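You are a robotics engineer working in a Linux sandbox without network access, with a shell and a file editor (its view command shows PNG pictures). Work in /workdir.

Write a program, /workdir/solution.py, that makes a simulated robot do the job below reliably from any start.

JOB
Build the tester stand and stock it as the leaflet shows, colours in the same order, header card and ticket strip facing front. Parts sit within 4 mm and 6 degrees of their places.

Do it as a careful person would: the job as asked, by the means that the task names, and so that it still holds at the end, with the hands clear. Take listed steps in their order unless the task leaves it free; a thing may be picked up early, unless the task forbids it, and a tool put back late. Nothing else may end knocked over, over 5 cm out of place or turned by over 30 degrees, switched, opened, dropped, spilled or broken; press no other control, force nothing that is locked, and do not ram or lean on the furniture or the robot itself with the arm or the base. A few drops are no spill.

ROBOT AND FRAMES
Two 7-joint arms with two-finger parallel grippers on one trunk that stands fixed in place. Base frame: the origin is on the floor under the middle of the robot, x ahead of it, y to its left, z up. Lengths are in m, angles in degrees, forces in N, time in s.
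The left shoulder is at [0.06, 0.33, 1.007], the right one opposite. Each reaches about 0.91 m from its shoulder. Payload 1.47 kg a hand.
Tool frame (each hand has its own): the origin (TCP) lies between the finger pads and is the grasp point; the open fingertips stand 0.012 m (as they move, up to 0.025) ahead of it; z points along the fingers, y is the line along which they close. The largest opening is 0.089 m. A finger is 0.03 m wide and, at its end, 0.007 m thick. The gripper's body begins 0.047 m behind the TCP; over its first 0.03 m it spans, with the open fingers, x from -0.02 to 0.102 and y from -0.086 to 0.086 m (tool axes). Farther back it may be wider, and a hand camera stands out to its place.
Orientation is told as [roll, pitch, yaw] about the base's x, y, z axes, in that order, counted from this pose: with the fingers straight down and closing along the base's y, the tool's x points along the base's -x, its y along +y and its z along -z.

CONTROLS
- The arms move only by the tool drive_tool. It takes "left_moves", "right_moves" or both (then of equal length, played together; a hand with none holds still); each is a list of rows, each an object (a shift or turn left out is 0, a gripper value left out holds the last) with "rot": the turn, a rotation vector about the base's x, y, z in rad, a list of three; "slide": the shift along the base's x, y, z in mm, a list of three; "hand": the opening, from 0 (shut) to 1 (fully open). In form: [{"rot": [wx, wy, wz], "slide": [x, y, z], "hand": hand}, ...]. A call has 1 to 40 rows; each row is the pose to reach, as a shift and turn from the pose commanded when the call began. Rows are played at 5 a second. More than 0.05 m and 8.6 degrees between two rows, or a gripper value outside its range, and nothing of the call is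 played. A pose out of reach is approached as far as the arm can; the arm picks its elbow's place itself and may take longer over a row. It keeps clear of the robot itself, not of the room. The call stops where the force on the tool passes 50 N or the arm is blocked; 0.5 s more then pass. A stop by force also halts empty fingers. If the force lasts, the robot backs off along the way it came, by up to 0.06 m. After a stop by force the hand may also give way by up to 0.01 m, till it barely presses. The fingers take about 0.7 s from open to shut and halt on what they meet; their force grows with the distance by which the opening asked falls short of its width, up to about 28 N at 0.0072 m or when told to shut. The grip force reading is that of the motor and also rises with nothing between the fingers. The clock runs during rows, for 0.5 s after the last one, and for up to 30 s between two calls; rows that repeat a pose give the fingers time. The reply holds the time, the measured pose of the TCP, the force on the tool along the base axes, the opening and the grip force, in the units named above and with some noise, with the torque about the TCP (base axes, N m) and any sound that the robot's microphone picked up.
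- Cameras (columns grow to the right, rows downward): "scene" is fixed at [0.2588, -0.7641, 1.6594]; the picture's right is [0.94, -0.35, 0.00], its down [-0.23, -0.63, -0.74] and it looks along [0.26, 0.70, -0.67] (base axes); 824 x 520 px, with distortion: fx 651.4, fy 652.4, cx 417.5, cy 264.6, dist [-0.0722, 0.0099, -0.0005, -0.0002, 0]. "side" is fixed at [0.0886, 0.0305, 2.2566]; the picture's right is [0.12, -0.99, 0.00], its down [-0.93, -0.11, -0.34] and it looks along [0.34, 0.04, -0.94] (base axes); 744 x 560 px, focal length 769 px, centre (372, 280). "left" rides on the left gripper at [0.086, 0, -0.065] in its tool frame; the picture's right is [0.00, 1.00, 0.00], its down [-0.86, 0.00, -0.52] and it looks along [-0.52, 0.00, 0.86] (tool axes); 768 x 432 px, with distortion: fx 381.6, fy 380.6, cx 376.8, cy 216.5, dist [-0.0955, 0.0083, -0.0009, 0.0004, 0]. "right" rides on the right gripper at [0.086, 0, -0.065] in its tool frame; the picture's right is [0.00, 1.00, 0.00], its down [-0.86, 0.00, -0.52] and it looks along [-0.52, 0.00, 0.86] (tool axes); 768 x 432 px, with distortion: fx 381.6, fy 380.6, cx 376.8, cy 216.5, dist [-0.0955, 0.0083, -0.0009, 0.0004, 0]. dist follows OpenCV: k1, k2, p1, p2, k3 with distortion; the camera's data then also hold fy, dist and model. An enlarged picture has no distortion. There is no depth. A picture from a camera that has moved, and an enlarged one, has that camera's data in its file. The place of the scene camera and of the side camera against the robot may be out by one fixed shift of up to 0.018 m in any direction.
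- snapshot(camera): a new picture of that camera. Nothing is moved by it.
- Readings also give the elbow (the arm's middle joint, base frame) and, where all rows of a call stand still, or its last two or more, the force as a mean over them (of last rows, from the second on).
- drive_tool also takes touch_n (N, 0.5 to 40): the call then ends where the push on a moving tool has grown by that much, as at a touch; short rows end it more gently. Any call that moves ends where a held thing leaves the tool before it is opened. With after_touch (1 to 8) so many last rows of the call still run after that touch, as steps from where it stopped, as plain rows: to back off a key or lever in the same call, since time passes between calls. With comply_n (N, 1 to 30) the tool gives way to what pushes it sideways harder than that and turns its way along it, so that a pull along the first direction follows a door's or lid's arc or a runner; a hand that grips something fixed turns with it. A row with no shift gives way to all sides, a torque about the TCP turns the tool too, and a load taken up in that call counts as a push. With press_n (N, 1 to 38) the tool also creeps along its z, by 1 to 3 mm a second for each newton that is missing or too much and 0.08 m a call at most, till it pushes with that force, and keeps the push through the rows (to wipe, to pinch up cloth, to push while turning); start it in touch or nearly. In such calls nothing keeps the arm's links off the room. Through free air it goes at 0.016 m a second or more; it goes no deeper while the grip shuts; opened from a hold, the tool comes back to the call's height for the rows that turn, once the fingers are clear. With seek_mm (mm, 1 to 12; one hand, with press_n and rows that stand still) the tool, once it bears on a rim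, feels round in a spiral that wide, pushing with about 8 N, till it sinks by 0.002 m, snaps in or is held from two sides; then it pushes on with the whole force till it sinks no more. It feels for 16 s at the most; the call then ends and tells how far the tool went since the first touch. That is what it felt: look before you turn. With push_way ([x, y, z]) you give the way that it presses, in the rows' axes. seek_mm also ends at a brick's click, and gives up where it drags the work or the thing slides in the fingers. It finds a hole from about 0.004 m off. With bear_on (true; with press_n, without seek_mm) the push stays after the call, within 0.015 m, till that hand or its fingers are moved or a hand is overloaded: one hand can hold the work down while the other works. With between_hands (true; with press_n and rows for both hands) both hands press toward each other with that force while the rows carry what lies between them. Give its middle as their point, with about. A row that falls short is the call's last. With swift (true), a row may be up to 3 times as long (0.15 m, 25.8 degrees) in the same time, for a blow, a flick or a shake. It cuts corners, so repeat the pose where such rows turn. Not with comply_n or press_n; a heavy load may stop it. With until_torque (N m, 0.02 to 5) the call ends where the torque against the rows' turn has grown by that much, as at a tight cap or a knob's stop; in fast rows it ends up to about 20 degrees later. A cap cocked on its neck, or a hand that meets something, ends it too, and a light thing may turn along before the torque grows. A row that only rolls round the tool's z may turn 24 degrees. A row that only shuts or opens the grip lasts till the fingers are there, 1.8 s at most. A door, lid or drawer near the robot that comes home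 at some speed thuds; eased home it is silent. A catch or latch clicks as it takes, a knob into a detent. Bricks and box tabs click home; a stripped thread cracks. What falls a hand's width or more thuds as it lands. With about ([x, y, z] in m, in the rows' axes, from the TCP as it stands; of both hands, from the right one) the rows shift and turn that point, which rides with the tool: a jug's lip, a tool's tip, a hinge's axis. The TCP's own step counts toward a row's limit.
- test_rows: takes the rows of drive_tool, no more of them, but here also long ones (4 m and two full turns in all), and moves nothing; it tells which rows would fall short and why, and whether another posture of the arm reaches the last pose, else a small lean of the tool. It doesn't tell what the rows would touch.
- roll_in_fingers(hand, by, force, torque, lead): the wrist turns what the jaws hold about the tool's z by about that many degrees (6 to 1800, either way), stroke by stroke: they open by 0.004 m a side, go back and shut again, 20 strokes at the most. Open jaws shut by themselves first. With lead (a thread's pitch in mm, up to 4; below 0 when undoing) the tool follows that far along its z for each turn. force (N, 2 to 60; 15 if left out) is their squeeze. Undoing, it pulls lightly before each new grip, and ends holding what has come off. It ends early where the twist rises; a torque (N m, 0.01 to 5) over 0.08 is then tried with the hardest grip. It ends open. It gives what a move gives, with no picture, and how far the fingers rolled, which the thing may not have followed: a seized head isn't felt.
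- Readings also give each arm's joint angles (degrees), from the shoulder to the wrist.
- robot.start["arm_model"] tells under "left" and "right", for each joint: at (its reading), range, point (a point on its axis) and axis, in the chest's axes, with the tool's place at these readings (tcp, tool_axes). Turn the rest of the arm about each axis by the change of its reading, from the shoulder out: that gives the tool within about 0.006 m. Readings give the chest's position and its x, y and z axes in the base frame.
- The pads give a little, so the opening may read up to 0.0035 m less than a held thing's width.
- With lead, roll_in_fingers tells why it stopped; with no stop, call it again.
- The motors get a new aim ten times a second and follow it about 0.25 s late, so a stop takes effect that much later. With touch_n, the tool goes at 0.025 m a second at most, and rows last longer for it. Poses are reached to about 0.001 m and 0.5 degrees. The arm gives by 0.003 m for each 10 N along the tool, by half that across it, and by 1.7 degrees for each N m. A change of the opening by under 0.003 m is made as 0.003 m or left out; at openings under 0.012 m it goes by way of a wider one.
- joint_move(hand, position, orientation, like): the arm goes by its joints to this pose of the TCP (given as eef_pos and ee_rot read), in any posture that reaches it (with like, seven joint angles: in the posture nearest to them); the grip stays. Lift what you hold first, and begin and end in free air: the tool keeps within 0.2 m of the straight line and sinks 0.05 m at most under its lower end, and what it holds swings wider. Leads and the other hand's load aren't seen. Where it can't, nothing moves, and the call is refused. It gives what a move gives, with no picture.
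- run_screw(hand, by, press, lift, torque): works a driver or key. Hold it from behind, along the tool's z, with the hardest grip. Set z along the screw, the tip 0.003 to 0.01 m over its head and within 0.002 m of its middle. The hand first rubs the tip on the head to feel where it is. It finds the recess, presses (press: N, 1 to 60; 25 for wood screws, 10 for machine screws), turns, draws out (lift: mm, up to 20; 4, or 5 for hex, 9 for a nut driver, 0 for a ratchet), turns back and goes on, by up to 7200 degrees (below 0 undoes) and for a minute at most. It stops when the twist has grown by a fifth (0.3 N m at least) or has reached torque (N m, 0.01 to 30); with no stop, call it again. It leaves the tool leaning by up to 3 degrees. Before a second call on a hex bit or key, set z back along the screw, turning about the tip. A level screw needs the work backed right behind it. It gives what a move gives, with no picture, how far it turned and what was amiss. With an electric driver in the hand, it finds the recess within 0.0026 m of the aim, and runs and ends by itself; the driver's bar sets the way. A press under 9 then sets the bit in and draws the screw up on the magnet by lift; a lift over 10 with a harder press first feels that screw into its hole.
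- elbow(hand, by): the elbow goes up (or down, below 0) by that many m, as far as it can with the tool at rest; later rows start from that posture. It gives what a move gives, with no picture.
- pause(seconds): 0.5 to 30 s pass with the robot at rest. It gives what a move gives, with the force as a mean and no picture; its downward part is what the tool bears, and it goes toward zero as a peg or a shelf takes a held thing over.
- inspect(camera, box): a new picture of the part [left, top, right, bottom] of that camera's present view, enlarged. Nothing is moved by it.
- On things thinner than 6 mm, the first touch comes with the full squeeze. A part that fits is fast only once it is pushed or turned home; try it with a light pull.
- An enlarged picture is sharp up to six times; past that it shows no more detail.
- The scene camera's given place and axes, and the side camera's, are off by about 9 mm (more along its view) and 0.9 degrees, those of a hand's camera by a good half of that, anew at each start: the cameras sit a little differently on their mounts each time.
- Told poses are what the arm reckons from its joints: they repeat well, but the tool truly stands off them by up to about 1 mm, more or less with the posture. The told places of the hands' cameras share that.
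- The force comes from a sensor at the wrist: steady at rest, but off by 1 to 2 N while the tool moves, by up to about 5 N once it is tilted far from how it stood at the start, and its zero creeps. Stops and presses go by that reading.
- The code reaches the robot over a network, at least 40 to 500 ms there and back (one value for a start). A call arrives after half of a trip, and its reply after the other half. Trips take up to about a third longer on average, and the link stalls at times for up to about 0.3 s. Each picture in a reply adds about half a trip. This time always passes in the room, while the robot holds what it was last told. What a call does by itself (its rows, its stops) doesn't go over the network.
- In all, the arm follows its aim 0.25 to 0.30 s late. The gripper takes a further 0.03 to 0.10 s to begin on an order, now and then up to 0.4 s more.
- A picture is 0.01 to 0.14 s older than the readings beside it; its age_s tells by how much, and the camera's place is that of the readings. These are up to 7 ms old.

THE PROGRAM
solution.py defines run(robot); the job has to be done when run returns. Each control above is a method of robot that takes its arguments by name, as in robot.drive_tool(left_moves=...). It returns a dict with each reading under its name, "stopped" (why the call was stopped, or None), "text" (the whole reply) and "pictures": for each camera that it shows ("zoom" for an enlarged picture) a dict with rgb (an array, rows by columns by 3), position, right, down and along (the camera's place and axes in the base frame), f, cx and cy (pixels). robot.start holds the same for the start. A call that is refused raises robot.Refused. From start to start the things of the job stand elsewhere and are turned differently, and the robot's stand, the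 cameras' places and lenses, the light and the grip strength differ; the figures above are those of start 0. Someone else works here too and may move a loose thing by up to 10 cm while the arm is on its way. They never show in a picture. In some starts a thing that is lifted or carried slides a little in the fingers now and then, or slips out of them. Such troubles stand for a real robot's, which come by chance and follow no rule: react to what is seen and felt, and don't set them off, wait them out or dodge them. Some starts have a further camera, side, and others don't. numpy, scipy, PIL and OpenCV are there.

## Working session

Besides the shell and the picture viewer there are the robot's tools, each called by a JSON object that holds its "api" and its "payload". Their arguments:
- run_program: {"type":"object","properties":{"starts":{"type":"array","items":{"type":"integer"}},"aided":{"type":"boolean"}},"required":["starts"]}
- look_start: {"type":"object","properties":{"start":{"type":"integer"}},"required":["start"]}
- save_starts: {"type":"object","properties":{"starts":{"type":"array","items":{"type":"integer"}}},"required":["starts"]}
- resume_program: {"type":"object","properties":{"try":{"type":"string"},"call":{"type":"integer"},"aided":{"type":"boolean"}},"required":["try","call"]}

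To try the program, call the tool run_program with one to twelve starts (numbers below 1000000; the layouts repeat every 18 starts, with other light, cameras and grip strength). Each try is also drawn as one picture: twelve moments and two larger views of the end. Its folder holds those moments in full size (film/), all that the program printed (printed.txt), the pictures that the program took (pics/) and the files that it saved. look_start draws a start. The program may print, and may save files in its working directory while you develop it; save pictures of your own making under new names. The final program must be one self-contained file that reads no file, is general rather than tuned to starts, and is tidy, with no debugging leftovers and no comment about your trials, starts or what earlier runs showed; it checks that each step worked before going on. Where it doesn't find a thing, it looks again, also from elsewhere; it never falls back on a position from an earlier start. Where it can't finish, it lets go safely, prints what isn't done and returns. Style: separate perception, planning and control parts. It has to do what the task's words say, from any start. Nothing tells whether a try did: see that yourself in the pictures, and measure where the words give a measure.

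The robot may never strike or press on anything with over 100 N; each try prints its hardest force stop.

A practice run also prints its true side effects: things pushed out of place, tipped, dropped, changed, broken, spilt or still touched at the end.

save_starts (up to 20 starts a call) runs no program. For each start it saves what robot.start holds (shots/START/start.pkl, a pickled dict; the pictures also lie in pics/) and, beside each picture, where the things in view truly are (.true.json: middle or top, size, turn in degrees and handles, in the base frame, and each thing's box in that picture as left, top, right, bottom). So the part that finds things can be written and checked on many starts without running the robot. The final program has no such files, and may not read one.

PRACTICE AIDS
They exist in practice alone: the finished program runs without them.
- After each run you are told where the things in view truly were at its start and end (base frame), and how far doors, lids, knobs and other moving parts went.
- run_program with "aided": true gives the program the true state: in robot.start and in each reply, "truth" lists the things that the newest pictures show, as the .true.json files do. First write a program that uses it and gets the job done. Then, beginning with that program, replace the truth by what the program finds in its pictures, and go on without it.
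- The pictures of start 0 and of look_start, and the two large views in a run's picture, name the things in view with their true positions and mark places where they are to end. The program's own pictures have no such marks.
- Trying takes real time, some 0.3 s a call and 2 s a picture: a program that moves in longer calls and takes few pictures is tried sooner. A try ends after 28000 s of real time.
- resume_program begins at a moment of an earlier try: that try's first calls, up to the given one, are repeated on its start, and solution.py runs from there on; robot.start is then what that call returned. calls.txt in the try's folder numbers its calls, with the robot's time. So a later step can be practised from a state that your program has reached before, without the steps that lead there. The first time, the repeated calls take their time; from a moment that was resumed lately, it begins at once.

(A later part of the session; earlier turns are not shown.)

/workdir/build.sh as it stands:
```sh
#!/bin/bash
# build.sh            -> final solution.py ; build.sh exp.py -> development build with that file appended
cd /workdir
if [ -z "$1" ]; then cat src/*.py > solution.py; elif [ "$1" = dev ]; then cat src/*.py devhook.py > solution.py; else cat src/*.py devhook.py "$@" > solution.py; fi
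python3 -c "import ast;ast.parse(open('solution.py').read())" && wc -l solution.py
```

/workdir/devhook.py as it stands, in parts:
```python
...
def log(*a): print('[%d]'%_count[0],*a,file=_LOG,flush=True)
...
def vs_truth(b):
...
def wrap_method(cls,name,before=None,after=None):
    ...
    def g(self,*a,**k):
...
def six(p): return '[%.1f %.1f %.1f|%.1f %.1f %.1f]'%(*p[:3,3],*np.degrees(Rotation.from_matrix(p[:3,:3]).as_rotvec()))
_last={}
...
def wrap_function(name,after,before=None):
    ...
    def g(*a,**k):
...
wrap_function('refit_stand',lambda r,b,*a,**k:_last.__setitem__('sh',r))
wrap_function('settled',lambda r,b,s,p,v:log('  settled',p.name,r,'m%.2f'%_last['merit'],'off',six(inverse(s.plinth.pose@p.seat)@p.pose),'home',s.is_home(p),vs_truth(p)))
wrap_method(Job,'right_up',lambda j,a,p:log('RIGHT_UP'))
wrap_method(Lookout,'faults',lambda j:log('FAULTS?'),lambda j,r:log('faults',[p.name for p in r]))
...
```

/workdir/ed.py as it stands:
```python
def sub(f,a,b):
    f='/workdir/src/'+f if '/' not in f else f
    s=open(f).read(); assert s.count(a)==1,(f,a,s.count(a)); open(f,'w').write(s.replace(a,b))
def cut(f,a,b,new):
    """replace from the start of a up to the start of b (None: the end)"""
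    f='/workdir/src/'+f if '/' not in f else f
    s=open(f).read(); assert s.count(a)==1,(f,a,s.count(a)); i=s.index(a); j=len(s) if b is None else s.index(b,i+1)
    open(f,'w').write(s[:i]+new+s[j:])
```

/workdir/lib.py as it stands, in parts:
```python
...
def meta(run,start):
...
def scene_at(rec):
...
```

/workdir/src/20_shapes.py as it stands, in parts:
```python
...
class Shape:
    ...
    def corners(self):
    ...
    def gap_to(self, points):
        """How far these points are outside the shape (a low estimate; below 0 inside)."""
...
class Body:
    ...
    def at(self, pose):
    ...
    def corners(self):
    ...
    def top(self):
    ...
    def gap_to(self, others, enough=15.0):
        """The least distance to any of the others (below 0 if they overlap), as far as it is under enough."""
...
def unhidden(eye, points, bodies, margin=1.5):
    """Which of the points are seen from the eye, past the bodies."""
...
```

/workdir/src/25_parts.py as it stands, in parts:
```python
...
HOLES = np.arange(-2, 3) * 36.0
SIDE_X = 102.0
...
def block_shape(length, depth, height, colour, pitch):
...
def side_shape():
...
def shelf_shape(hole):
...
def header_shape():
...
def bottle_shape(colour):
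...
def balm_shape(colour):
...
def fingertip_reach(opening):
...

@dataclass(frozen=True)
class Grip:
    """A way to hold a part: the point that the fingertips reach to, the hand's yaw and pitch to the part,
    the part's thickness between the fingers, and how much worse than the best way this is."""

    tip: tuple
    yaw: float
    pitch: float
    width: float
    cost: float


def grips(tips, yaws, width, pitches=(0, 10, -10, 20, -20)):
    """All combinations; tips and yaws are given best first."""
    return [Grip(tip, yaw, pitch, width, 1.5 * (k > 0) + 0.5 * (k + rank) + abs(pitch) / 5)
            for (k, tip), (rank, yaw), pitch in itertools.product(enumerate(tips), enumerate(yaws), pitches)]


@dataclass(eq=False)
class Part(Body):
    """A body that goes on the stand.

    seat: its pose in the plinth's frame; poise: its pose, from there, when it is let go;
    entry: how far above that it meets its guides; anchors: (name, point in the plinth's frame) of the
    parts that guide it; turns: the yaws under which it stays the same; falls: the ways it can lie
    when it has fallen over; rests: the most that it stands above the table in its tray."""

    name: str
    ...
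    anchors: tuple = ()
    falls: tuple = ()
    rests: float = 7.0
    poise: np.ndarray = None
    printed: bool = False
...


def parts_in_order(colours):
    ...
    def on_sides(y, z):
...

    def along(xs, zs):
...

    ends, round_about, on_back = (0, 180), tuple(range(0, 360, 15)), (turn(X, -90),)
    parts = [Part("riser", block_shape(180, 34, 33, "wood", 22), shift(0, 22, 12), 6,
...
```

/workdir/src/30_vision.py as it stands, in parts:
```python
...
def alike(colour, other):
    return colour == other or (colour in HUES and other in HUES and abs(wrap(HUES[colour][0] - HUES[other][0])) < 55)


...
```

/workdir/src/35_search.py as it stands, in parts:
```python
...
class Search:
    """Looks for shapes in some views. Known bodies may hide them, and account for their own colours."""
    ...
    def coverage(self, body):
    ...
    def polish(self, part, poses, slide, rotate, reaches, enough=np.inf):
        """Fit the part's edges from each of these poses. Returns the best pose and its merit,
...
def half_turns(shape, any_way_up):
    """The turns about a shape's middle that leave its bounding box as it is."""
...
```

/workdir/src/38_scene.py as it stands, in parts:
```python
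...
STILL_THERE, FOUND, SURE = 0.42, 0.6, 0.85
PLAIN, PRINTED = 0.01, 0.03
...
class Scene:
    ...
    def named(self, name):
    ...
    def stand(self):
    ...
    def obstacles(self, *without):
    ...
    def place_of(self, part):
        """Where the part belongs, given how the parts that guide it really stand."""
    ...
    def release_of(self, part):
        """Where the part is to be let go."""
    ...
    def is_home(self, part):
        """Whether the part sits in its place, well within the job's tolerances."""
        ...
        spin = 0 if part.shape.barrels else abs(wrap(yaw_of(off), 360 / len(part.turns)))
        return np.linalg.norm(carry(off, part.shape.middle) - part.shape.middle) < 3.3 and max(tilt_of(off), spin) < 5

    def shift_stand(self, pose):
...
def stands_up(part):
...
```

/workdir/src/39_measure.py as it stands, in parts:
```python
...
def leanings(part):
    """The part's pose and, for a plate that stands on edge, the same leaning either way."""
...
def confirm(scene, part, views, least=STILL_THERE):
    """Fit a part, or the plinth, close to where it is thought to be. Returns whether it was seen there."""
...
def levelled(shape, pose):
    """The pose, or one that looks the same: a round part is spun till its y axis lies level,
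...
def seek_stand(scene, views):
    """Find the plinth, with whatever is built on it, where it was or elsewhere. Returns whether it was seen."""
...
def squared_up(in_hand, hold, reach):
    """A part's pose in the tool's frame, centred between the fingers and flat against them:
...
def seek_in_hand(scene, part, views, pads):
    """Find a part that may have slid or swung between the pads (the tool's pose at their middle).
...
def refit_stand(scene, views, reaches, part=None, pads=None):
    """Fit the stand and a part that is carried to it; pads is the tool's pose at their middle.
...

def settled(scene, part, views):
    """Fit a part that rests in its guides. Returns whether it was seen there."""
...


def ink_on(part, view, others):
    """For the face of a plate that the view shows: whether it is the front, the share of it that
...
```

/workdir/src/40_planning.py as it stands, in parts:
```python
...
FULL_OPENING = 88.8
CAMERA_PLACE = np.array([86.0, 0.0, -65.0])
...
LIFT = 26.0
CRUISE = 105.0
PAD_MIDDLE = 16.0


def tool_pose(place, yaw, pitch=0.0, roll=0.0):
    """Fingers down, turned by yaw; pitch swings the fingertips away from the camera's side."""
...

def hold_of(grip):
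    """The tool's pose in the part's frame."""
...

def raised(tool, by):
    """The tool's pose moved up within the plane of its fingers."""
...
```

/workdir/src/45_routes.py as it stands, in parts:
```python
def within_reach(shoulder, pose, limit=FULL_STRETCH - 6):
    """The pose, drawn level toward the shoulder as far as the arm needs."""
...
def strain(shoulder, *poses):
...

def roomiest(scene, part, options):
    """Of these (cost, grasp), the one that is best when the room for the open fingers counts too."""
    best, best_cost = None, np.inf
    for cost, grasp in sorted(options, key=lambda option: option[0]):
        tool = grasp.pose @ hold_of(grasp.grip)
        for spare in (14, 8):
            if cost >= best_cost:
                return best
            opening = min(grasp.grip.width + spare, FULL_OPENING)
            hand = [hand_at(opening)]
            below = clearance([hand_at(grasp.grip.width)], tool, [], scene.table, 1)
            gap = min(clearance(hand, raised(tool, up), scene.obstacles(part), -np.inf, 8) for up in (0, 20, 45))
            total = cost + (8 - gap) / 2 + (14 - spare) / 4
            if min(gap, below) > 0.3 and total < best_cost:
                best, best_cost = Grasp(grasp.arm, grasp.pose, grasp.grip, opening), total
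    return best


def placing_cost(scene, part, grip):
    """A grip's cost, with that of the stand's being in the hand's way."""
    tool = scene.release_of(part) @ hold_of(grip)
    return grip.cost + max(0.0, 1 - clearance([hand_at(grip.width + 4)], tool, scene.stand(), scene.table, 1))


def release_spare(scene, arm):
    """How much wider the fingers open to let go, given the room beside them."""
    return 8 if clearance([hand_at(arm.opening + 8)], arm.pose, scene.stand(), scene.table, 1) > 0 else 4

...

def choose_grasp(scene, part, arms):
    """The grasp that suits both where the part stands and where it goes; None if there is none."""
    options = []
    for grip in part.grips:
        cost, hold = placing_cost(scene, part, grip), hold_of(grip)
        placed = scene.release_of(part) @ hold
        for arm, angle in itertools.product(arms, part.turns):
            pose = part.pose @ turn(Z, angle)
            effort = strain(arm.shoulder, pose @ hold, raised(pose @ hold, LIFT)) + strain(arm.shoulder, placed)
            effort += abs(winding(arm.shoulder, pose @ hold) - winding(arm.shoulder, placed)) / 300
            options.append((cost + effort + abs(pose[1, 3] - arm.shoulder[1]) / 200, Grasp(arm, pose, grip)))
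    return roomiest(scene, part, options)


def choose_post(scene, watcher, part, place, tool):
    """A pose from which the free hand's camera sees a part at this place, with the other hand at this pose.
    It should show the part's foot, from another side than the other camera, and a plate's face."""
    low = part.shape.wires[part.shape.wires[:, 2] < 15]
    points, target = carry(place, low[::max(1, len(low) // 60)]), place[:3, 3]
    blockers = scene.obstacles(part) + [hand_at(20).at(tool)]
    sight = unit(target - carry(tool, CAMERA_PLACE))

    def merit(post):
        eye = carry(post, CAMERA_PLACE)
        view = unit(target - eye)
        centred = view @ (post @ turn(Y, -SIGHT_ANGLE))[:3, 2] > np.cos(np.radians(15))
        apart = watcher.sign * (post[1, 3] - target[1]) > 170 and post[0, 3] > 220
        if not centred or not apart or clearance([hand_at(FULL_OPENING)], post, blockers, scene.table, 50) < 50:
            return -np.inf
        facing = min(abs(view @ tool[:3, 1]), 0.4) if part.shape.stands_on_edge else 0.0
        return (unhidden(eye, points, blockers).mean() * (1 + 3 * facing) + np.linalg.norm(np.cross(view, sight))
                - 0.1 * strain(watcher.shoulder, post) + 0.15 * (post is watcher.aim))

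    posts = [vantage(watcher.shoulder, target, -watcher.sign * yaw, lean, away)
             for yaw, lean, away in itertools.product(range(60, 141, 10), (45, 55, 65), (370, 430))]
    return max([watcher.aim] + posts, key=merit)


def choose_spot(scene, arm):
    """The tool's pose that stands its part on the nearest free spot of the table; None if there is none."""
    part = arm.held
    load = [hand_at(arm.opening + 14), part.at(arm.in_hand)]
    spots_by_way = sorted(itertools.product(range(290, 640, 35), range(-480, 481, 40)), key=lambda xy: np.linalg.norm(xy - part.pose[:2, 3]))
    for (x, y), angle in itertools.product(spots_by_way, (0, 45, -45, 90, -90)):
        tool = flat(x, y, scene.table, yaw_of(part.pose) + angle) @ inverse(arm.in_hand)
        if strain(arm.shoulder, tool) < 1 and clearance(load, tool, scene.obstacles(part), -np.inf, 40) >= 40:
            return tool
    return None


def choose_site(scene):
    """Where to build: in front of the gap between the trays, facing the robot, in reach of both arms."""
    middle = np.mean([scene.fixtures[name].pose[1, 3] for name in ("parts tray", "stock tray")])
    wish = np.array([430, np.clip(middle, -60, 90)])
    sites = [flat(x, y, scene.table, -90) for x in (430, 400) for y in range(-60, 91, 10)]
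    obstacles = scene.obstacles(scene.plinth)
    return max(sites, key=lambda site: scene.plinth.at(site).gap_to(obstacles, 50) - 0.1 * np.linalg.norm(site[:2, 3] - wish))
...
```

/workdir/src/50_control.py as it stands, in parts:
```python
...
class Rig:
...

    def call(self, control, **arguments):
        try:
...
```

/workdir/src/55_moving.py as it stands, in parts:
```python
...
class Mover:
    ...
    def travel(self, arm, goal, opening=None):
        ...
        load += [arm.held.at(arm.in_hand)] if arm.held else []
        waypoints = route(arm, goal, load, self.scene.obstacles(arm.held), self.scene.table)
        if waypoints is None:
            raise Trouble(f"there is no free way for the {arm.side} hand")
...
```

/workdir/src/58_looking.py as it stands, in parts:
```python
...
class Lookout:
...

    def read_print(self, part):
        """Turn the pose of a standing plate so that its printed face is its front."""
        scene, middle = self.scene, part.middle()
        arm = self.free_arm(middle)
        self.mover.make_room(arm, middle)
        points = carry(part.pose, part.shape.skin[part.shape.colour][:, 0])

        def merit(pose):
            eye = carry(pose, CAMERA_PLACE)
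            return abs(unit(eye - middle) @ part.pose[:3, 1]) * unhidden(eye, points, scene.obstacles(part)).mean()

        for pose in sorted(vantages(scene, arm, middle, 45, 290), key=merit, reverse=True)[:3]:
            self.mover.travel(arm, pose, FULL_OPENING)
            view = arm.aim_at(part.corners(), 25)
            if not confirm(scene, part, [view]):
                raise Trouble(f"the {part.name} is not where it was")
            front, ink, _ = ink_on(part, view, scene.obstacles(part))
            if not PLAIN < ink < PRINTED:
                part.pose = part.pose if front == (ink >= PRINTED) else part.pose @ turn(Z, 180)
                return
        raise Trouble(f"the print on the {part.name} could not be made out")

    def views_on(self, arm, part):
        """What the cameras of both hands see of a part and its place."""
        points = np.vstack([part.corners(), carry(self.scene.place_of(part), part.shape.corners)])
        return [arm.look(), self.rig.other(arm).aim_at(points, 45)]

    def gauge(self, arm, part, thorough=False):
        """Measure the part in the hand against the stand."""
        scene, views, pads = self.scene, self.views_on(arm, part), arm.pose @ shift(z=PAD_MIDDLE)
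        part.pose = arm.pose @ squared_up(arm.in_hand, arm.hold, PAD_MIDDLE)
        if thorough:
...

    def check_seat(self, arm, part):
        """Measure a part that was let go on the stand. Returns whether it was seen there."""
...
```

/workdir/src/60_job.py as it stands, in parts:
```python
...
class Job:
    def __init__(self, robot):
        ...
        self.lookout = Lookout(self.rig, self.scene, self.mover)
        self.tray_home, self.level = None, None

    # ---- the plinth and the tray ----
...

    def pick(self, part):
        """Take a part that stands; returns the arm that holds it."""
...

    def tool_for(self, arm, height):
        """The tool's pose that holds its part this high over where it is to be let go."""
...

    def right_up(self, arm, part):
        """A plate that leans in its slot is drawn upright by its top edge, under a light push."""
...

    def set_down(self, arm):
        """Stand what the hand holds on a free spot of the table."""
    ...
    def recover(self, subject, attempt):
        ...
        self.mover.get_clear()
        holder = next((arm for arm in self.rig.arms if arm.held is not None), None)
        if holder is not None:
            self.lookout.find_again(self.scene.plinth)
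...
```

View /workdir/view/a.png

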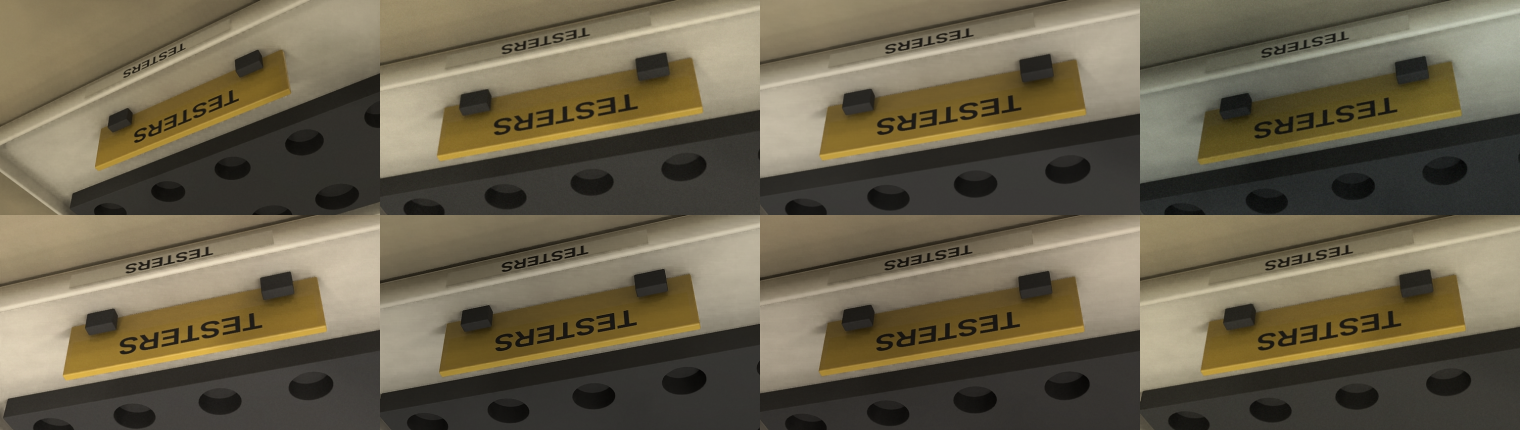

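```bash
cd /workdir && cp -r src src_v2 && grep -n "hold_of\|grip\.tip\|\.falls\|stands_up" src/*.py | cut -c1-170 && python3 - <<'E'
from ed import *
sub('30_vision.py',"HUES[other][0])) < 55)","HUES[other][0])) < 30)")
cut('25_parts.py','@dataclass(frozen=True)\nclass Grip','@dataclass(eq=False)','''@dataclass(frozen=True)
class Grip:
    """A way to hold a part: the tool's pose in the part's frame, the part's thickness between the fingers,
    how much worse than the best way this is, and how far short the fingertips may stop on what it lies on."""

    hold: np.ndarray
    width: float
    cost: float
    slack: float = 0.0


def grips(tips, yaws, width):
    """Grips from above, for all of these points that the fingertips reach to and yaws (both best first)."""
    return [Grip(tool_pose(tip, yaw, pitch) @ shift(z=-fingertip_reach(width)), width,
                 1.5 * (k > 0) + 0.5 * (k + rank) + abs(pitch) / 5)
            for (k, tip), (rank, yaw), pitch in itertools.product(enumerate(tips), enumerate(yaws), (0, 10, -10, 20, -20))]


def lying_grips(points, depth, width, stances, yaws, slack=0.0):
    """Grips on a part that lies in one of these stances; the fingertips reach this far below one of the points."""
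    return [Grip(shift(*point) @ inverse(stance) @ shift(z=-depth) @ grip.hold, width, 10 + k + 2 * grip.cost, slack)
            for (k, point), stance, grip in itertools.product(enumerate(points), stances, grips([(0, 0, 0)], yaws, width))]


''')
sub('25_parts.py','''    parts that guide it; turns: the yaws under which it stays the same; falls: the ways it can lie
    when it has fallen over; rests: the most that it stands above the table in its tray."""''','''    parts that guide it; turns: the yaws under which it stays the same; falls: the ways it can lie
    when it has fallen over, and rescues: the grips on it then; rests: the most that it stands above
    the table in its tray."""''')
sub('25_parts.py','''    falls: tuple = ()
''','''    falls: tuple = ()
    rescues: tuple = ()
''')
cut('25_parts.py','    ends, round_about, on_back =',None,'''    ends, across, round_about = (0, 180), (90, 270), tuple(range(0, 360, 15))
    on_face, on_flank = (turn(X, -90), turn(X, 90)), (turn(Y, 90), turn(Y, -90))
    parts = [Part("riser", block_shape(180, 34, 33, "wood", 22), shift(0, 22, 12), 6,
                  grips(along((0, 40, -40), [16]), ends, 34), ends)]
    parts += [Part(name, side_shape(), shift(x, 6, 6), 12, grips([(0, 14, 50)], across, 6), falls=on_flank,
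                   rescues=lying_grips([(0, -32, 25)], 4, 50, on_flank, across, 4))
              for name, x in (("right side", SIDE_X), ("left side", -SIDE_X))]
    parts += [Part(name, shelf_shape(hole), shift(0, y, z), 12, grips(along((0, 30, -30), (deep, 1)), ends, 42), ends,
                   on_sides(y, z + 12), rests=22)
              for name, hole, y, z, deep in (("low shelf", 21.7, -26, 44, -5.5), ("high shelf", 28, 22, 78, -9))]
    stock = list(zip(colours, HOLES))[::-1]
    parts += [Part(colour + " bottle", bottle_shape(colour), shift(x, 22, 45), 39, grips([(0, 0, 69)], ends, 20), round_about,
                   (("high shelf", (x, 22, 84)),), on_face[:1], lying_grips(along([0], (30, 18, 40)), 7, 26, on_flank[:1], ends))
              for colour, x in stock]
    clear_of_neighbour, clear_of_shelf = shift(z=5), shift(0, 0.5, 5.5) @ turn(X, 9)
    parts += [Part(colour + " balm", balm_shape(colour), shift(x, -26, 18), 27, grips([(0, 0, 51)], [90], 19.5), round_about,
                   (("low shelf", (x, -26, 50)),), on_face[:1], lying_grips(along([0], (22, 12)), 6, 19.5, on_flank[:1], ends),
                   poise=clear_of_neighbour) for colour, x in stock]
    parts += [Part("ticket strip", block_shape(120, 4, 32, "gold", 14), shift(0, -60, 6), 6.8, grips([(0, 0, 18)], ends, 4),
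                   falls=on_face[:1], rescues=lying_grips(along((43, -43), [16]), 3, 32, on_face, ends, 4),
                   poise=clear_of_shelf, printed=True),
              Part("header card", header_shape(), shift(0, 55.1, 86), 32, grips(along((0, 35, -35), [58]), ends, 4),
                   anchors=on_sides(55.1, 118), falls=on_face[:1],
                   rescues=lying_grips(along((45, -45, 20, -20, 75, -75), [40]), 3, 80, on_face, ends, 4), printed=True)]
    return parts


''')
cut('40_planning.py','def hold_of','def raised','''def lean_of(tool):
    """How far the fingers are from pointing straight down."""
    return 180 - tilt_of(tool)


''')
cut('45_routes.py','def roomiest','def release_spare','''def roomiest(scene, part, options):
    """Of these (cost, grasp), the one that is best when the room for the open fingers counts too."""
    best, best_cost = None, np.inf
    for cost, grasp in sorted(options, key=lambda option: option[0]):
        tool = raised(grasp.pose @ grasp.grip.hold, grasp.grip.slack)
        for spare in (14, 8):
            if cost >= best_cost:
                return best
            opening = min(grasp.grip.width + spare, FULL_OPENING)
            hand = [hand_at(opening)]
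            below = clearance([hand_at(grasp.grip.width)], tool, [], scene.table, 1)
            gap = min(clearance(hand, raised(tool, up), scene.obstacles(part), -np.inf, 8) for up in (0, 20, 45))
            total = cost + (8 - gap) / 2 + (14 - spare) / 4
            if min(gap, below) > 0.3 and total < best_cost:
                best, best_cost = Grasp(grasp.arm, grasp.pose, grasp.grip, opening), total
    return best


def placing_cost(scene, part, grip, arm):
    """A grip's cost, with that of reaching the stand with it and of the stand's being in the hand's way."""
    if lean_of(grip.hold) > MOST_LEAN:
        return grip.cost
    tool = scene.release_of(part) @ grip.hold
    return grip.cost + strain(arm.shoulder, tool) + max(0.0, 1 - clearance([hand_at(grip.width + 4)], tool, scene.stand(), scene.table, 1))


''')
cut('45_routes.py','def choose_grasp','def choose_post','''def choose_grasp(scene, part, arms):
    """The grasp that suits both where the part is and where it goes; None if there is none."""
    options = []
    for grip, arm in itertools.product([*part.grips, *part.rescues], arms):
        poses = [part.pose @ turn(Z, angle) for angle in part.turns]
        poses = [pose for pose in poses if lean_of(pose @ grip.hold) < MOST_LEAN]
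        cost = placing_cost(scene, part, grip, arm) if poses else np.inf
        for pose in poses:
            tool = pose @ grip.hold
            effort = strain(arm.shoulder, tool, raised(tool, LIFT)) + max(0.0, lean_of(tool) - 22) / 5
            effort += abs(winding(arm.shoulder, tool) - winding(arm.shoulder, scene.release_of(part) @ grip.hold)) / 300
            options.append((cost + effort + abs(pose[1, 3] - arm.shoulder[1]) / 200, Grasp(arm, pose, grip)))
    return roomiest(scene, part, options)


def choose_meeting(scene, giver, taker):
    """How the taker can grip what the giver holds from a side at right angles to the giver's: the part's pose
    in the giver's hand (among those that look alike), its pose in the air and the grip. None if it can't."""
    part, options = giver.held, []
    beside = [(380, scene.plinth.pose[1, 3] + y, scene.table + z) for y, z in ((230, 170), (-230, 170), (0, 290))]
    for grip in part.grips if lean_of(giver.hold) < 135 else part.rescues:
        cost = placing_cost(scene, part, grip, taker)
        for angle in part.turns[::2]:
            in_hand = giver.in_hand @ turn(Z, angle)
            giving, taking = in_hand[2, :3], grip.hold[:3, 2]
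            if abs(giving @ taking) > 0.4:
                continue
            up, across = -unit(giving + taking), giver.sign * unit(taking - giving)
            held_out = frame(np.array([np.cross(across, up), across, up])) @ shift(*-part.shape.middle)
            for (rank, place), heading in itertools.product(enumerate(beside), (0, 25, -25)):
                pose = flat(*place, heading) @ held_out
                effort = strain(giver.shoulder, pose @ inverse(in_hand)) + strain(taker.shoulder, pose @ grip.hold, pose @ grip.hold @ STAND_OFF)
                options.append((cost + effort + rank / 2 + abs(heading) / 25, in_hand, pose, grip))
    for cost, in_hand, pose, grip in sorted(options, key=lambda option: option[0]):
        if cost == np.inf:
            break
        giving = hand_at(min(giver.opening + 14, FULL_OPENING)).at(pose @ inverse(in_hand))
        taking = [hand_at(min(grip.width + 20, FULL_OPENING)).at(pose @ grip.hold @ back) for back in (np.eye(4), STAND_OFF)]
        if (min(hand.gap_to([giving], 6) for hand in taking) >= 6
                and clearance([giving, *taking, part.at(pose)], np.eye(4), scene.obstacles(part), scene.table, 30) >= 30):
            return in_hand, pose, grip
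    return None


''')
cut('45_routes.py','def choose_spot','def choose_site','''def choose_spot(scene, arm):
    """The tool's pose that puts its part on the nearest free spot of the table, on the side of it that is
    away from the hand; None if there is none."""
    part, along_fingers = arm.held, arm.in_hand[2, :3]
    foot = np.eye(3)[np.abs(along_fingers).argmax()]
    foot = part.pose[:3, :3] @ (np.sign(foot @ along_fingers) * foot)
    resting = frame(Rotation.align_vectors(-Z, foot)[0].as_matrix() @ part.pose[:3, :3])
    height = scene.table - part.at(resting).corners()[:, 2].min()
    load = [hand_at(min(arm.opening + 14, FULL_OPENING)), part.at(arm.in_hand)]
    places = sorted(itertools.product(range(290, 640, 35), range(-480, 481, 40)), key=lambda xy: np.linalg.norm(xy - part.pose[:2, 3]))
    for (x, y), angle in itertools.product(places, (0, 45, -45, 90, -90)):
        tool = flat(x, y, height, angle) @ resting @ inverse(arm.in_hand)
        if strain(arm.shoulder, tool) < 1 and clearance(load, tool, scene.obstacles(part), -np.inf, 40) >= 40:
            return tool
    return None


''')
sub('40_planning.py','PAD_MIDDLE = 16.0\n','PAD_MIDDLE = 16.0\nMOST_LEAN = 50.0\nSTAND_OFF = shift(z=-75)\n')
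cut('39_measure.py','def settled(','def ink_on','''def settled(scene, part, views, least):
    """Fit a part that rests in its guides. Returns whether it was seen there."""
    part.pose = scene.place_of(part)
    pose, merit = Search(views, scene.obstacles(part)).polish(part, leanings(part), (1, 1, 0), 1.5, (3, 1.5, 1))
    if merit > least:
        part.pose = pose
    return merit > least


''')
sub('38_scene.py','''max(tilt_of(off), spin) < 5
''','''max(tilt_of(off), spin) < 4.5

    def leans_in_slot(self, part):
        """Whether this is the ticket strip, standing in its slot but not upright."""
        off = inverse(self.place_of(part)) @ part.pose
        return (part.name == "ticket strip" and not self.is_home(part) and (np.abs(off[:3, 3]) < (3, 3, 5)).all()
                and tilt_of(off) < 12 and abs(yaw_of(off)) < 4)
''')
cut('58_looking.py','    def read_print','    def views_on','''    def read_print(self, part):
        """Turn a plate's pose so that the printed face is its front, with the print the right way up.
        Returns whether the print itself was seen."""
        scene, middle = self.scene, part.middle()
        arm = self.free_arm(middle)
        holder = self.rig.other(arm)
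        if holder.held is not part:
            self.mover.make_room(arm, middle)
        others = scene.obstacles(part) + [holder.body()]
        points = carry(part.pose, part.shape.skin[part.shape.colour][:, 0])

        def merit(pose):
            eye = carry(pose, CAMERA_PLACE)
            facing = -unit(eye - middle) @ part.pose[:3, 1]
            return (facing if holder.held is part else abs(facing)) * unhidden(eye, points, others).mean()

        poses = [pose for pose in vantages(scene, arm, middle, 45, 290) if hand_at(FULL_OPENING).at(pose).gap_to(others, 40) >= 40]
        for pose in sorted(poses, key=merit, reverse=True)[:3]:
            self.mover.travel(arm, pose, FULL_OPENING)
            view = arm.aim_at(part.corners(), 25)
            if not confirm(scene, part, [view]):
                raise Trouble(f"the {part.name} is not where it was")
            front, ink, height = ink_on(part, view, scene.obstacles(part))
            if not PLAIN < ink < PRINTED:
                _, about_z, _, about_y = half_turns(part.shape, True)
                part.pose = part.pose if front == (ink >= PRINTED) else part.pose @ about_z
                part.pose = part.pose @ about_y if ink >= PRINTED and height < 0.46 else part.pose
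                return ink >= PRINTED
        raise Trouble(f"the print on the {part.name} could not be made out")

''')
cut('58_looking.py','    def check_seat',None,'''    def gauge_in_air(self, giver, part):
        """Measure a part that one hand holds out to the other."""
        views = [giver.look(), self.rig.other(giver).look()]
        seek_in_hand(self.scene, part, views, giver.pose @ shift(z=PAD_MIDDLE))
        giver.note_hold(part)

    def check_seat(self, arm, part):
        """Measure a part that was let go on the stand."""
        scene, views = self.scene, self.views_on(arm, part)
        refit_stand(scene, views, (4, 2, 1))
        if not settled(scene, part, views, STILL_THERE if part.shape.barrels else SURE):
            raise Trouble(f"the {part.name} is not seen in its place")

    def faults(self):
        """Look over the stand; returns the parts on it that are not seen in their places."""
        scene = self.scene
        views = self.look_round(carry(scene.plinth.pose, (0, -10, 60)))
        if not views or not seek_stand(scene, views):
            raise Trouble("the stand could not be looked over")
        shown = [part for part in scene.built if Search(views, scene.obstacles(part)).coverage(part) > 0.5]
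        return [part for part in shown if not (settled(scene, part, views, FOUND) and scene.is_home(part))]


''')
sub('55_moving.py','''        waypoints = route(arm, goal, load, self.scene.obstacles(arm.held), self.scene.table)
''','''        waypoints = route(arm, goal, load, self.scene.obstacles(arm.held) + [self.rig.other(arm).body()], self.scene.table)
''')
cut('60_job.py','    def pick(','    def tool_for','''    def clasp(self, arm, part, grip):
        arm.take(part, grip.hold, grip.width)
        part.pose = arm.pose @ squared_up(arm.in_hand, grip.hold, PAD_MIDDLE)
        arm.note_hold(part)

    def pick(self, part):
        """Take a part from wherever it stands or lies; returns the arm that holds it."""
        if part.printed:
            self.print_seen = self.lookout.read_print(part) or stands_up(part)
        grasp = choose_grasp(self.scene, part, self.rig.arms)
        if grasp is None:
            raise Trouble(f"no hand can get at the {part.name}")
        arm, part.pose, grip = grasp.arm, grasp.pose, grasp.grip
        above = part.top() + 35 - carry(part.pose @ grip.hold, fingertip_reach(grip.width) * Z)[2]
        self.mover.make_room(arm, part.middle())
        self.mover.travel(arm, within_reach(arm.shoulder, raised(part.pose @ grip.hold, above)), grasp.opening)
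        if arm.sign * (part.middle() - self.scene.plinth.middle())[1] > 100 and lean_of(grip.hold) < MOST_LEAN:
            self.post_watcher(arm, part, inverse(grip.hold))
        self.expect(arm, part)
        tool = part.pose @ grip.hold
        self.mover.travel(arm, within_reach(arm.shoulder, raised(tool, above - 18)))
        if arm.feel_to(raised(tool, 12)) or (arm.feel_to(tool, step=3) and distance(arm.pose, tool) > grip.slack):
            raise Trouble(f"the hand met something at the {part.name}")
        self.expect(arm, part)
        self.clasp(arm, part, grip)
        arm.move(raised(arm.aim, LIFT), step=6)
        return arm

    def hand_over(self, giver):
        """Pass a part to the other hand, which takes it at right angles to the first; returns that arm."""
        part, taker = giver.held, self.rig.other(giver)
        meeting = choose_meeting(self.scene, giver, taker)
        if meeting is None:
            raise Trouble(f"the {part.name} cannot be passed to the other hand")
        giver.in_hand, pose, grip = meeting
        opening = min(grip.width + 20, FULL_OPENING)
        self.mover.park(taker, pose[1, 3])
        self.mover.travel(giver, pose @ inverse(giver.in_hand))
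        self.mover.travel(taker, part.pose @ grip.hold @ STAND_OFF, opening)
        self.lookout.gauge_in_air(giver, part)
        taker.move(part.pose @ grip.hold @ STAND_OFF)
        try:
            if taker.feel_to(part.pose @ grip.hold):
                raise Trouble(f"the hand met something at the {part.name}")
            self.clasp(taker, part, grip)
            giver.let_go(14)
        finally:
            free = giver if taker.held else taker
            free.grip(max(opening, free.opening))
            free.move(free.aim @ STAND_OFF, step=10)
        return taker

    def regrip(self, arm, part):
        """Pass a part that had fallen from hand to hand till one holds it by its top; returns that arm."""
        while lean_of(inverse(arm.in_hand)) > MOST_LEAN:
            arm = self.hand_over(arm)
            if part.printed and not self.print_seen:
                self.mover.park(self.rig.other(arm), part.middle()[1])
                self.mover.travel(arm, self.tool_for(arm, 200))
                self.print_seen = self.lookout.read_print(part)
                arm.note_hold(part)
                arm.hold = inverse(arm.in_hand)
        return arm

''')
cut('60_job.py','    def right_up(','    def set_down','''    def right_up(self, part):
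        """A plate that leans in its slot is drawn upright by its top edge, under a light push."""
        arm = min(self.rig.arms, key=lambda arm: distance(arm.aim, part.pose))
        start, end = righting_poses(self.scene, part, arm)
        self.mover.make_room(arm, part.middle())
        self.mover.travel(arm, raised(start, 25), 0)
        self.post_watcher(arm, part, inverse(end) @ part.pose)
        if arm.feel_to(raised(start, 8)) or not arm.feel_to(raised(start, -5), force=3, step=1.0):
            raise Trouble(f"the top of the {part.name} was not felt")
        way = end[:3, 3] - start[:3, 3]
        arm.play([shift(*share * way) @ arm.aim for share in np.clip(np.linspace(-0.3, 1.2, 16), 0, 1)], press_n=3)
        arm.move(raised(arm.aim, 30), step=6)
        self.lookout.check_seat(arm, part)

    def seat(self, arm, part):
        self.insert(arm, part)
        arm.let_go(release_spare(self.scene, arm))
        part.pose = self.scene.place_of(part)
        arm.move(raised(arm.aim, part.top() + 20 - carry(arm.aim, fingertip_reach(arm.opening) * Z)[2]), step=8)
        self.lookout.check_seat(arm, part)

    def install(self, part):
        """Get a part into its place, from whatever state it is in."""
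        scene, arm = self.scene, self.rig.holder()
        if part.pose is None:
            raise Trouble(f"the {part.name} was not found")
        if arm is not None or not (scene.is_home(part) or scene.leans_in_slot(part)):
            self.seat(self.regrip(arm or self.pick(part), part), part)
        for _ in range(3):
            if scene.leans_in_slot(part):
                self.right_up(part)
        if not scene.is_home(part):
            raise Trouble(f"the {part.name} does not sit in its place")
        scene.built.append(part)

''')
sub('60_job.py','''        self.tray_home, self.level = None, None
''','''        self.tray_home, self.level, self.print_seen = None, None, False
''')
sub('60_job.py','''        holder = next((arm for arm in self.rig.arms if arm.held is not None), None)
''','''        holder = self.rig.holder()
''')
sub('50_control.py','''    def call(self, control''','''    def holder(self):
        return next((arm for arm in self.arms if arm.held is not None), None)

    def call(self, control''')
sub('/workdir/devhook.py',"wrap_function('settled',lambda r,b,s,p,v:","wrap_function('settled',lambda r,b,s,p,v,l:")
sub('/workdir/devhook.py',"wrap_method(Job,'right_up',lambda j,a,p:log('RIGHT_UP'))","""wrap_method(Job,'right_up',lambda j,p:log('RIGHT_UP'))
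wrap_method(Job,'hand_over',lambda j,a:log('HAND_OVER',a.side,a.held.name,'w%.1f'%a.opening),lambda j,r,a:log('  handed','w%.1f'%r.opening,r.reading('wrist_force')))
wrap_method(Lookout,'gauge_in_air',_pre,lambda L,r,a,p:log('  in air dh',six(inverse(_last['ih'])@a.in_hand),vs_truth(p),'lean %.0f'%tilt_of(p.pose),a.reading('joint angles'),L.rig.other(a).reading('joint angles')))
wrap_method(Job,'clasp',None,lambda j,r,a,p,g:lean_of(g.hold)>50 and log('  clasp','w%.1f'%a.opening,a.reading('wrist_force'),vs_truth(p)))""")
E
grep -n "hold_of" src/*.py; ./build.sh dev
```

```text
src/38_scene.py:101:def stands_up(part):
src/39_measure.py:13:    if not part.shape.stands_on_edge or not stands_up(part):
src/39_measure.py:33:        stances = UPRIGHT + part.falls
src/40_planning.py:22:def hold_of(grip):
src/40_planning.py:24:    return tool_pose(grip.tip, grip.yaw, grip.pitch) @ shift(z=-fingertip_reach(grip.width))
src/45_routes.py:73:        tool = grasp.pose @ hold_of(grasp.grip)
src/45_routes.py:89:    tool = scene.release_of(part) @ hold_of(grip)
src/45_routes.py:112:        cost, hold = placing_cost(scene, part, grip), hold_of(grip)
src/60_job.py:117:        arm, part.pose, hold = grasp.arm, grasp.pose, hold_of(grasp.grip)
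src/60_job.py:118:        above = part.top() + 35 - carry(part.pose, grasp.grip.tip)[2]
src/60_job.py:206:            if not stands_up(part):
2387 solution.py
```

```bash
cd /workdir && cat > exp.py <<'E'

# experiment: let chosen parts fall once, to practise the rescue
_PLAN={'plates':(['riser','right side','left side','ticket strip','header card'],['left side','ticket strip','header card']),
       'round':(['riser','right side','left side','low shelf','high shelf','purple bottle','yellow bottle','green bottle','blue balm','red balm','yellow balm'],['purple bottle','yellow bottle','green bottle','blue balm','red balm','yellow balm'])}
_MODE='MODE'
def _build(self):
    scene=self.scene; seed=int(abs(self.rig.readings['left_eef_pos'][0]*1e4+self.rig.readings['right_eef_pos'][1]*1e5))+SEED
    rng=np.random.default_rng(seed); todo,drops=_PLAN[_MODE if _MODE in _PLAN else list(_PLAN)[seed%2]]; drops=list(drops)
    pick=self.pick
    def dropping(part):
        arm=pick(part)
        if part.name in drops:
            drops.remove(part.name)
            toward=unit((scene.plinth.middle()-part.middle())*(1,1,0)+rng.normal(0,120,3)*(1,1,0))
            up=rng.uniform(5,50); way=toward*rng.uniform(25,70)
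            arm.move(within_reach(arm.shoulder,shift(z=up)@arm.aim))
            poses=[shift(*way*s/3)@arm.aim for s in (1,2,3,4,4)]
            rows=[arm._row(p,None if k<1 else arm.opening+25) for k,p in enumerate(poses)]
            arm.note_hold(None); self.rig.call('drive_tool',**{arm.side+'_moves':rows}); arm.aim=arm.pose
            log('DROPPED',part.name,'up %.0f'%up)
            raise Trouble('dropped on purpose')
        return arm
    self.pick=dropping
    if not self.persist(self.lookout.survey) or not self.persist(self.bring_plinth, scene.plinth): return ['all']
    for name in todo:
        part=scene.named(name)
        if not self.persist(lambda:self.install(part),part):
            log('GAVE UP',name)
            if self.rig.holder(): self.persist(lambda:self.set_down(self.rig.holder()))
            if 'side' in name: todo[:]=[n for n in todo if n!='header card']
        if name=='riser': self.persist(self.draw_tray)
    self.mover.get_clear()
    return [n for n in todo if scene.named(n) not in scene.built]
Job.build=_build
E
cat > mk.sh <<'E'
#!/bin/bash
# mk.sh mode seed
sed "s/'MODE'/'$1'/; s/SEED/${2:-0}/" exp.py > /tmp/exp_now.py; ./build.sh /tmp/exp_now.py
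E
chmod +x mk.sh; ./mk.sh both 0
cat > t25.py <<'E'
from lib import *
import time
M=meta(21,3); rec=[r for r in M if r['n']==190][0]; sc=scene_at(rec)
class A:
    def __init__(s,sign): s.sign=sign; s.shoulder=np.array([60.,330*sign,1007]); s.side='left' if sign>0 else 'right'
L,R=A(1),A(-1)
for name in ('red bottle','red balm','ticket strip','header card','left side'):
    p=sc.named(name); old=p.pose
    if p in sc.built: sc.built.remove(p)
    for xy in ((450,-300),(600,-450) if 'header' not in name and 'side' not in name else (420,380)):
      for yaw in (0,70,200):
        for st in (p.falls[0],p.falls[0]@turn(Z,180)):
            pose=flat(*xy,0,yaw)@st; pose[2,3]+=sc.table-p.at(pose).corners()[:,2].min(); p.pose=levelled(p.shape,pose)
            t=time.time(); g=choose_grasp(sc,p,[L,R]); t1=time.time()-t
            if g is None: print(name,xy,yaw,'no grasp'); continue
            a=g.arm; p.pose=g.pose; a.held=p; a.in_hand=inverse(g.grip.hold); a.hold=g.grip.hold; a.opening=g.grip.width; b=R if a is L else L
            t=time.time(); m=choose_meeting(sc,a,b)
            if m is None: print(name,xy,yaw,'no meeting'); continue
            ih,pose,grip=m; ga,tb=pose@inverse(ih),pose@grip.hold
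            print(name,xy,yaw,a.side,'lean %.0f'%lean_of(g.pose@g.grip.hold),'meet',pose[:3,3].round(),'leans %.0f %.0f'%(lean_of(ga),lean_of(tb)),'wind %.0f %.0f'%(winding(a.shoulder,ga),winding(b.shoulder,tb)),'cost %.1f %.1f'%(g.grip.cost,grip.cost),'t %.1f %.1f'%(t1,time.time()-t))
    p.pose=old
E
python3 t25.py
```

```text
2421 solution.py
red bottle (450, -300) 0 right lean 15 meet [380. 238. 881.] leans 45 45 wind -142 -115 cost 10.0 0.0 t 0.1 0.2
red bottle (450, -300) 0 right lean 15 meet [380. 238. 881.] leans 45 45 wind -142 -115 cost 10.0 0.0 t 0.1 0.2
red bottle (450, -300) 70 right lean 15 meet [380. 238. 881.] leans 45 45 wind -142 -115 cost 10.0 0.0 t 0.1 0.2
red bottle (450, -300) 70 right lean 15 meet [380. 238. 881.] leans 45 45 wind -142 -115 cost 10.0 0.0 t 0.1 0.2
red bottle (450, -300) 200 right lean 15 meet [380. 238. 881.] leans 45 45 wind -142 -115 cost 10.0 0.0 t 0.1 0.2
red bottle (450, -300) 200 right lean 15 meet [380. 238. 881.] leans 45 45 wind -142 -115 cost 10.0 0.0 t 0.1 0.2
red bottle (600, -450) 0 right lean 15 meet [380. 238. 881.] leans 45 45 wind -142 -115 cost 10.0 0.0 t 0.1 0.2
red bottle (600, -450) 0 right lean 15 meet [380. 238. 881.] leans 45 45 wind -142 -115 cost 10.0 0.0 t 0.1 0.2
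red bottle (600, -450) 70 right lean 15 meet [380. 238. 881.] leans 45 45 wind -142 -115 cost 10.0 0.0 t 0.1 0.2
red bottle (600, -450) 70 right lean 15 meet [380. 238. 881.] leans 45 45 wind -142 -115 cost 10.0 0.0 t 0.1 0.2
red bottle (600, -450) 200 right lean 15 meet [380. 238. 881.] leans 45 45 wind -142 -115 cost 10.0 0.0 t 0.1 0.2
red bottle (600, -450) 200 right lean 15 meet [380. 238. 881.] leans 45 45 wind -142 -115 cost 10.0 0.0 t 0.1 0.2
red balm (450, -300) 0 right lean 0 meet [380. 245. 887.] leans 45 45 wind -141 -24 cost 10.0 0.0 t 0.1 0.1
red balm (450, -300) 0 right lean 0 meet [380. 245. 887.] leans 45 45 wind -141 -24 cost 10.0 0.0 t 0.1 0.1
red balm (450, -300) 70 right lean 0 meet [380. 245. 887.] leans 45 45 wind -141 -24 cost 10.0 0.0 t 0.1 0.1
red balm (450, -300) 70 right lean 0 meet [380. 245. 887.] leans 45 45 wind -141 -24 cost 10.0 0.0 t 0.1 0.1
red balm (450, -300) 200 right lean 0 meet [380. 245. 887.] leans 45 45 wind -141 -24 cost 10.0 0.0 t 0.1 0.1
red balm (450, -300) 200 right lean 0 meet [380. 245. 887.] leans 45 45 wind -141 -24 cost 10.0 0.0 t 0.1 0.1
red balm (600, -450) 0 right lean 0 meet [380. 245. 887.] leans 45 45 wind -141 -24 cost 10.0 0.0 t 0.1 0.1
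red balm (600, -450) 0 right lean 0 meet [380. 245. 887.] leans 45 45 wind -141 -24 cost 10.0 0.0 t 0.1 0.1
red balm (600, -450) 70 right lean 10 meet [ 380. -217.  889.] leans 50 50 wind -76 43 cost 15.0 0.0 t 0.2 0.1
red balm (600, -450) 70 right lean 10 meet [ 380. -217.  889.] leans 50 50 wind -76 43 cost 15.0 0.0 t 0.2 0.1
red balm (600, -450) 200 right lean 0 meet [380. 245. 887.] leans 45 45 wind -141 -24 cost 10.0 0.0 t 0.1 0.1
red balm (600, -450) 200 right lean 0 meet [380. 245. 887.] leans 45 45 wind -141 -24 cost 10.0 0.0 t 0.1 0.1
ticket strip (450, -300) 0 right lean 0 meet [ 380. -203.  900.] leans 45 45 wind 8 -134 cost 11.0 0.0 t 0.0 0.0
ticket strip (450, -300) 0 right lean 0 meet [380. 257. 900.] leans 45 45 wind -56 -22 cost 10.0 0.0 t 0.0 0.0
ticket strip (450, -300) 70 right lean 0 meet [380. 257. 900.] leans 45 45 wind 132 -22 cost 10.0 0.5 t 0.0 0.0
ticket strip (450, -300) 70 right lean 0 meet [380. 257. 900.] leans 45 45 wind -56 -22 cost 10.0 0.0 t 0.0 0.0
ticket strip (450, -300) 200 right lean 0 meet [380. 257. 900.] leans 45 45 wind 132 -22 cost 10.0 0.5 t 0.0 0.0
ticket strip (450, -300) 200 right lean 0 meet [380. 257. 900.] leans 45 45 wind 124 -22 cost 11.0 0.0 t 0.0 0.0
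ticket strip (600, -450) 0 right lean 0 meet [ 380. -203.  900.] leans 45 45 wind 10 -134 cost 12.0 0.0 t 0.0 0.0
ticket strip (600, -450) 0 right lean 0 meet [380. 257. 900.] leans 45 45 wind -56 -22 cost 10.0 0.0 t 0.0 0.0
ticket strip (600, -450) 70 right lean 0 meet [380. 257. 900.] leans 45 45 wind 124 -22 cost 11.0 0.5 t 0.0 0.0
ticket strip (600, -450) 70 right lean 0 meet [380. 257. 900.] leans 45 45 wind -56 -22 cost 10.0 0.0 t 0.0 0.0
ticket strip (600, -450) 200 right lean 0 meet [380. 257. 900.] leans 45 45 wind 132 -22 cost 10.0 0.5 t 0.0 0.0
ticket strip (600, -450) 200 right lean 0 meet [380. 257. 900.] leans 45 45 wind -48 -22 cost 11.0 0.0 t 0.0 0.0
header card (450, -300) 0 right lean 0 meet [ 380. -220.  883.] leans 45 45 wind 7 -135 cost 11.0 0.0 t 0.0 0.1
header card (450, -300) 0 right lean 0 meet [380. 240. 883.] leans 45 45 wind -57 -24 cost 10.0 0.0 t 0.0 0.1
header card (450, -300) 70 right lean 0 meet [368. 243. 883.] leans 45 45 wind 99 138 cost 10.0 0.0 t 0.0 0.1
header card (450, -300) 70 right lean 0 meet [380. 240. 883.] leans 45 45 wind -57 -24 cost 10.0 0.0 t 0.0 0.1
header card (450, -300) 200 right lean 0 meet [368. 243. 883.] leans 45 45 wind 99 138 cost 10.0 0.0 t 0.0 0.1
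header card (450, -300) 200 right lean 0 meet [380. 240. 883.] leans 45 45 wind -57 -24 cost 10.0 0.0 t 0.1 0.1
header card (420, 380) 0 left lean 0 meet [ 380. -163.  883.] leans 45 45 wind -129 12 cost 11.0 0.0 t 0.0 0.1
header card (420, 380) 0 left lean 0 meet [392. 294. 883.] leans 45 45 wind 144 94 cost 10.0 0.0 t 0.0 0.1
header card (420, 380) 70 left lean 0 meet [380. 297. 883.] leans 45 45 wind -24 -51 cost 10.0 0.0 t 0.0 0.1
header card (420, 380) 70 left lean 0 meet [392. 294. 883.] leans 45 45 wind 144 94 cost 10.0 0.0 t 0.0 0.1
header card (420, 380) 200 left lean 0 meet [380. 297. 883.] leans 45 45 wind -24 -51 cost 10.0 0.0 t 0.0 0.1
header card (420, 380) 200 left lean 0 meet [380. 297. 883.] leans 45 45 wind -24 129 cost 12.0 0.0 t 0.0 0.1
left side (450, -300) 0 right lean 0 meet [380. 229. 872.] leans 45 45 wind -48 -22 cost 10.0 0.0 t 0.0 0.0
left side (450, -300) 0 right lean 0 meet [380. 229. 872.] leans 45 45 wind 126 -21 cost 10.0 0.5 t 0.0 0.0
left side (450, -300) 70 right lean 0 meet [380. 229. 872.] leans 45 45 wind -48 -22 cost 10.0 0.0 t 0.0 0.0
left side (450, -300) 70 right lean 0 meet [380. 229. 872.] leans 45 45 wind 126 -21 cost 10.0 0.5 t 0.0 0.0
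left side (450, -300) 200 right lean 0 meet [380. 229. 872.] leans 45 45 wind -48 -22 cost 10.0 0.0 t 0.0 0.0
left side (450, -300) 200 right lean 0 meet [380. 229. 872.] leans 45 45 wind 126 -21 cost 10.0 0.5 t 0.0 0.0
left side (420, 380) 0 left lean 0 meet [380. 308. 872.] leans 45 45 wind 153 129 cost 10.0 0.0 t 0.0 0.0
left side (420, 380) 0 left lean 0 meet [380. 308. 872.] leans 45 45 wind -23 -53 cost 10.0 0.0 t 0.0 0.0
left side (420, 380) 70 left lean 0 meet [380. 308. 872.] leans 45 45 wind 153 129 cost 10.0 0.0 t 0.0 0.0
left side (420, 380) 70 left lean 0 meet [380. 308. 872.] leans 45 45 wind -23 -53 cost 10.0 0.0 t 0.0 0.0
left side (420, 380) 200 left lean 0 meet [380. 308. 872.] leans 45 45 wind 153 129 cost 10.0 0.0 t 0.0 0.0
left side (420, 380) 200 left lean 0 meet [380. 308. 872.] leans 45 45 wind -23 -53 cost 10.0 0.0 t 0.0 0.0
```

```bash
cd /workdir && python3 - <<'E'
from ed import *
sub('45_routes.py',"(380, scene.plinth.pose[1, 3] + y, scene.table + z)","(380, scene.plinth.pose[1, 3] + giver.sign * y, scene.table + z)")
sub('45_routes.py',"for angle in part.turns[::2]:","for angle in part.turns:")
sub('45_routes.py',"max(0.0, lean_of(tool) - 22) / 5","(lean_of(tool) / 20) ** 2 / 2")
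E
./mk.sh both 0
```

```text
2421 solution.py
```

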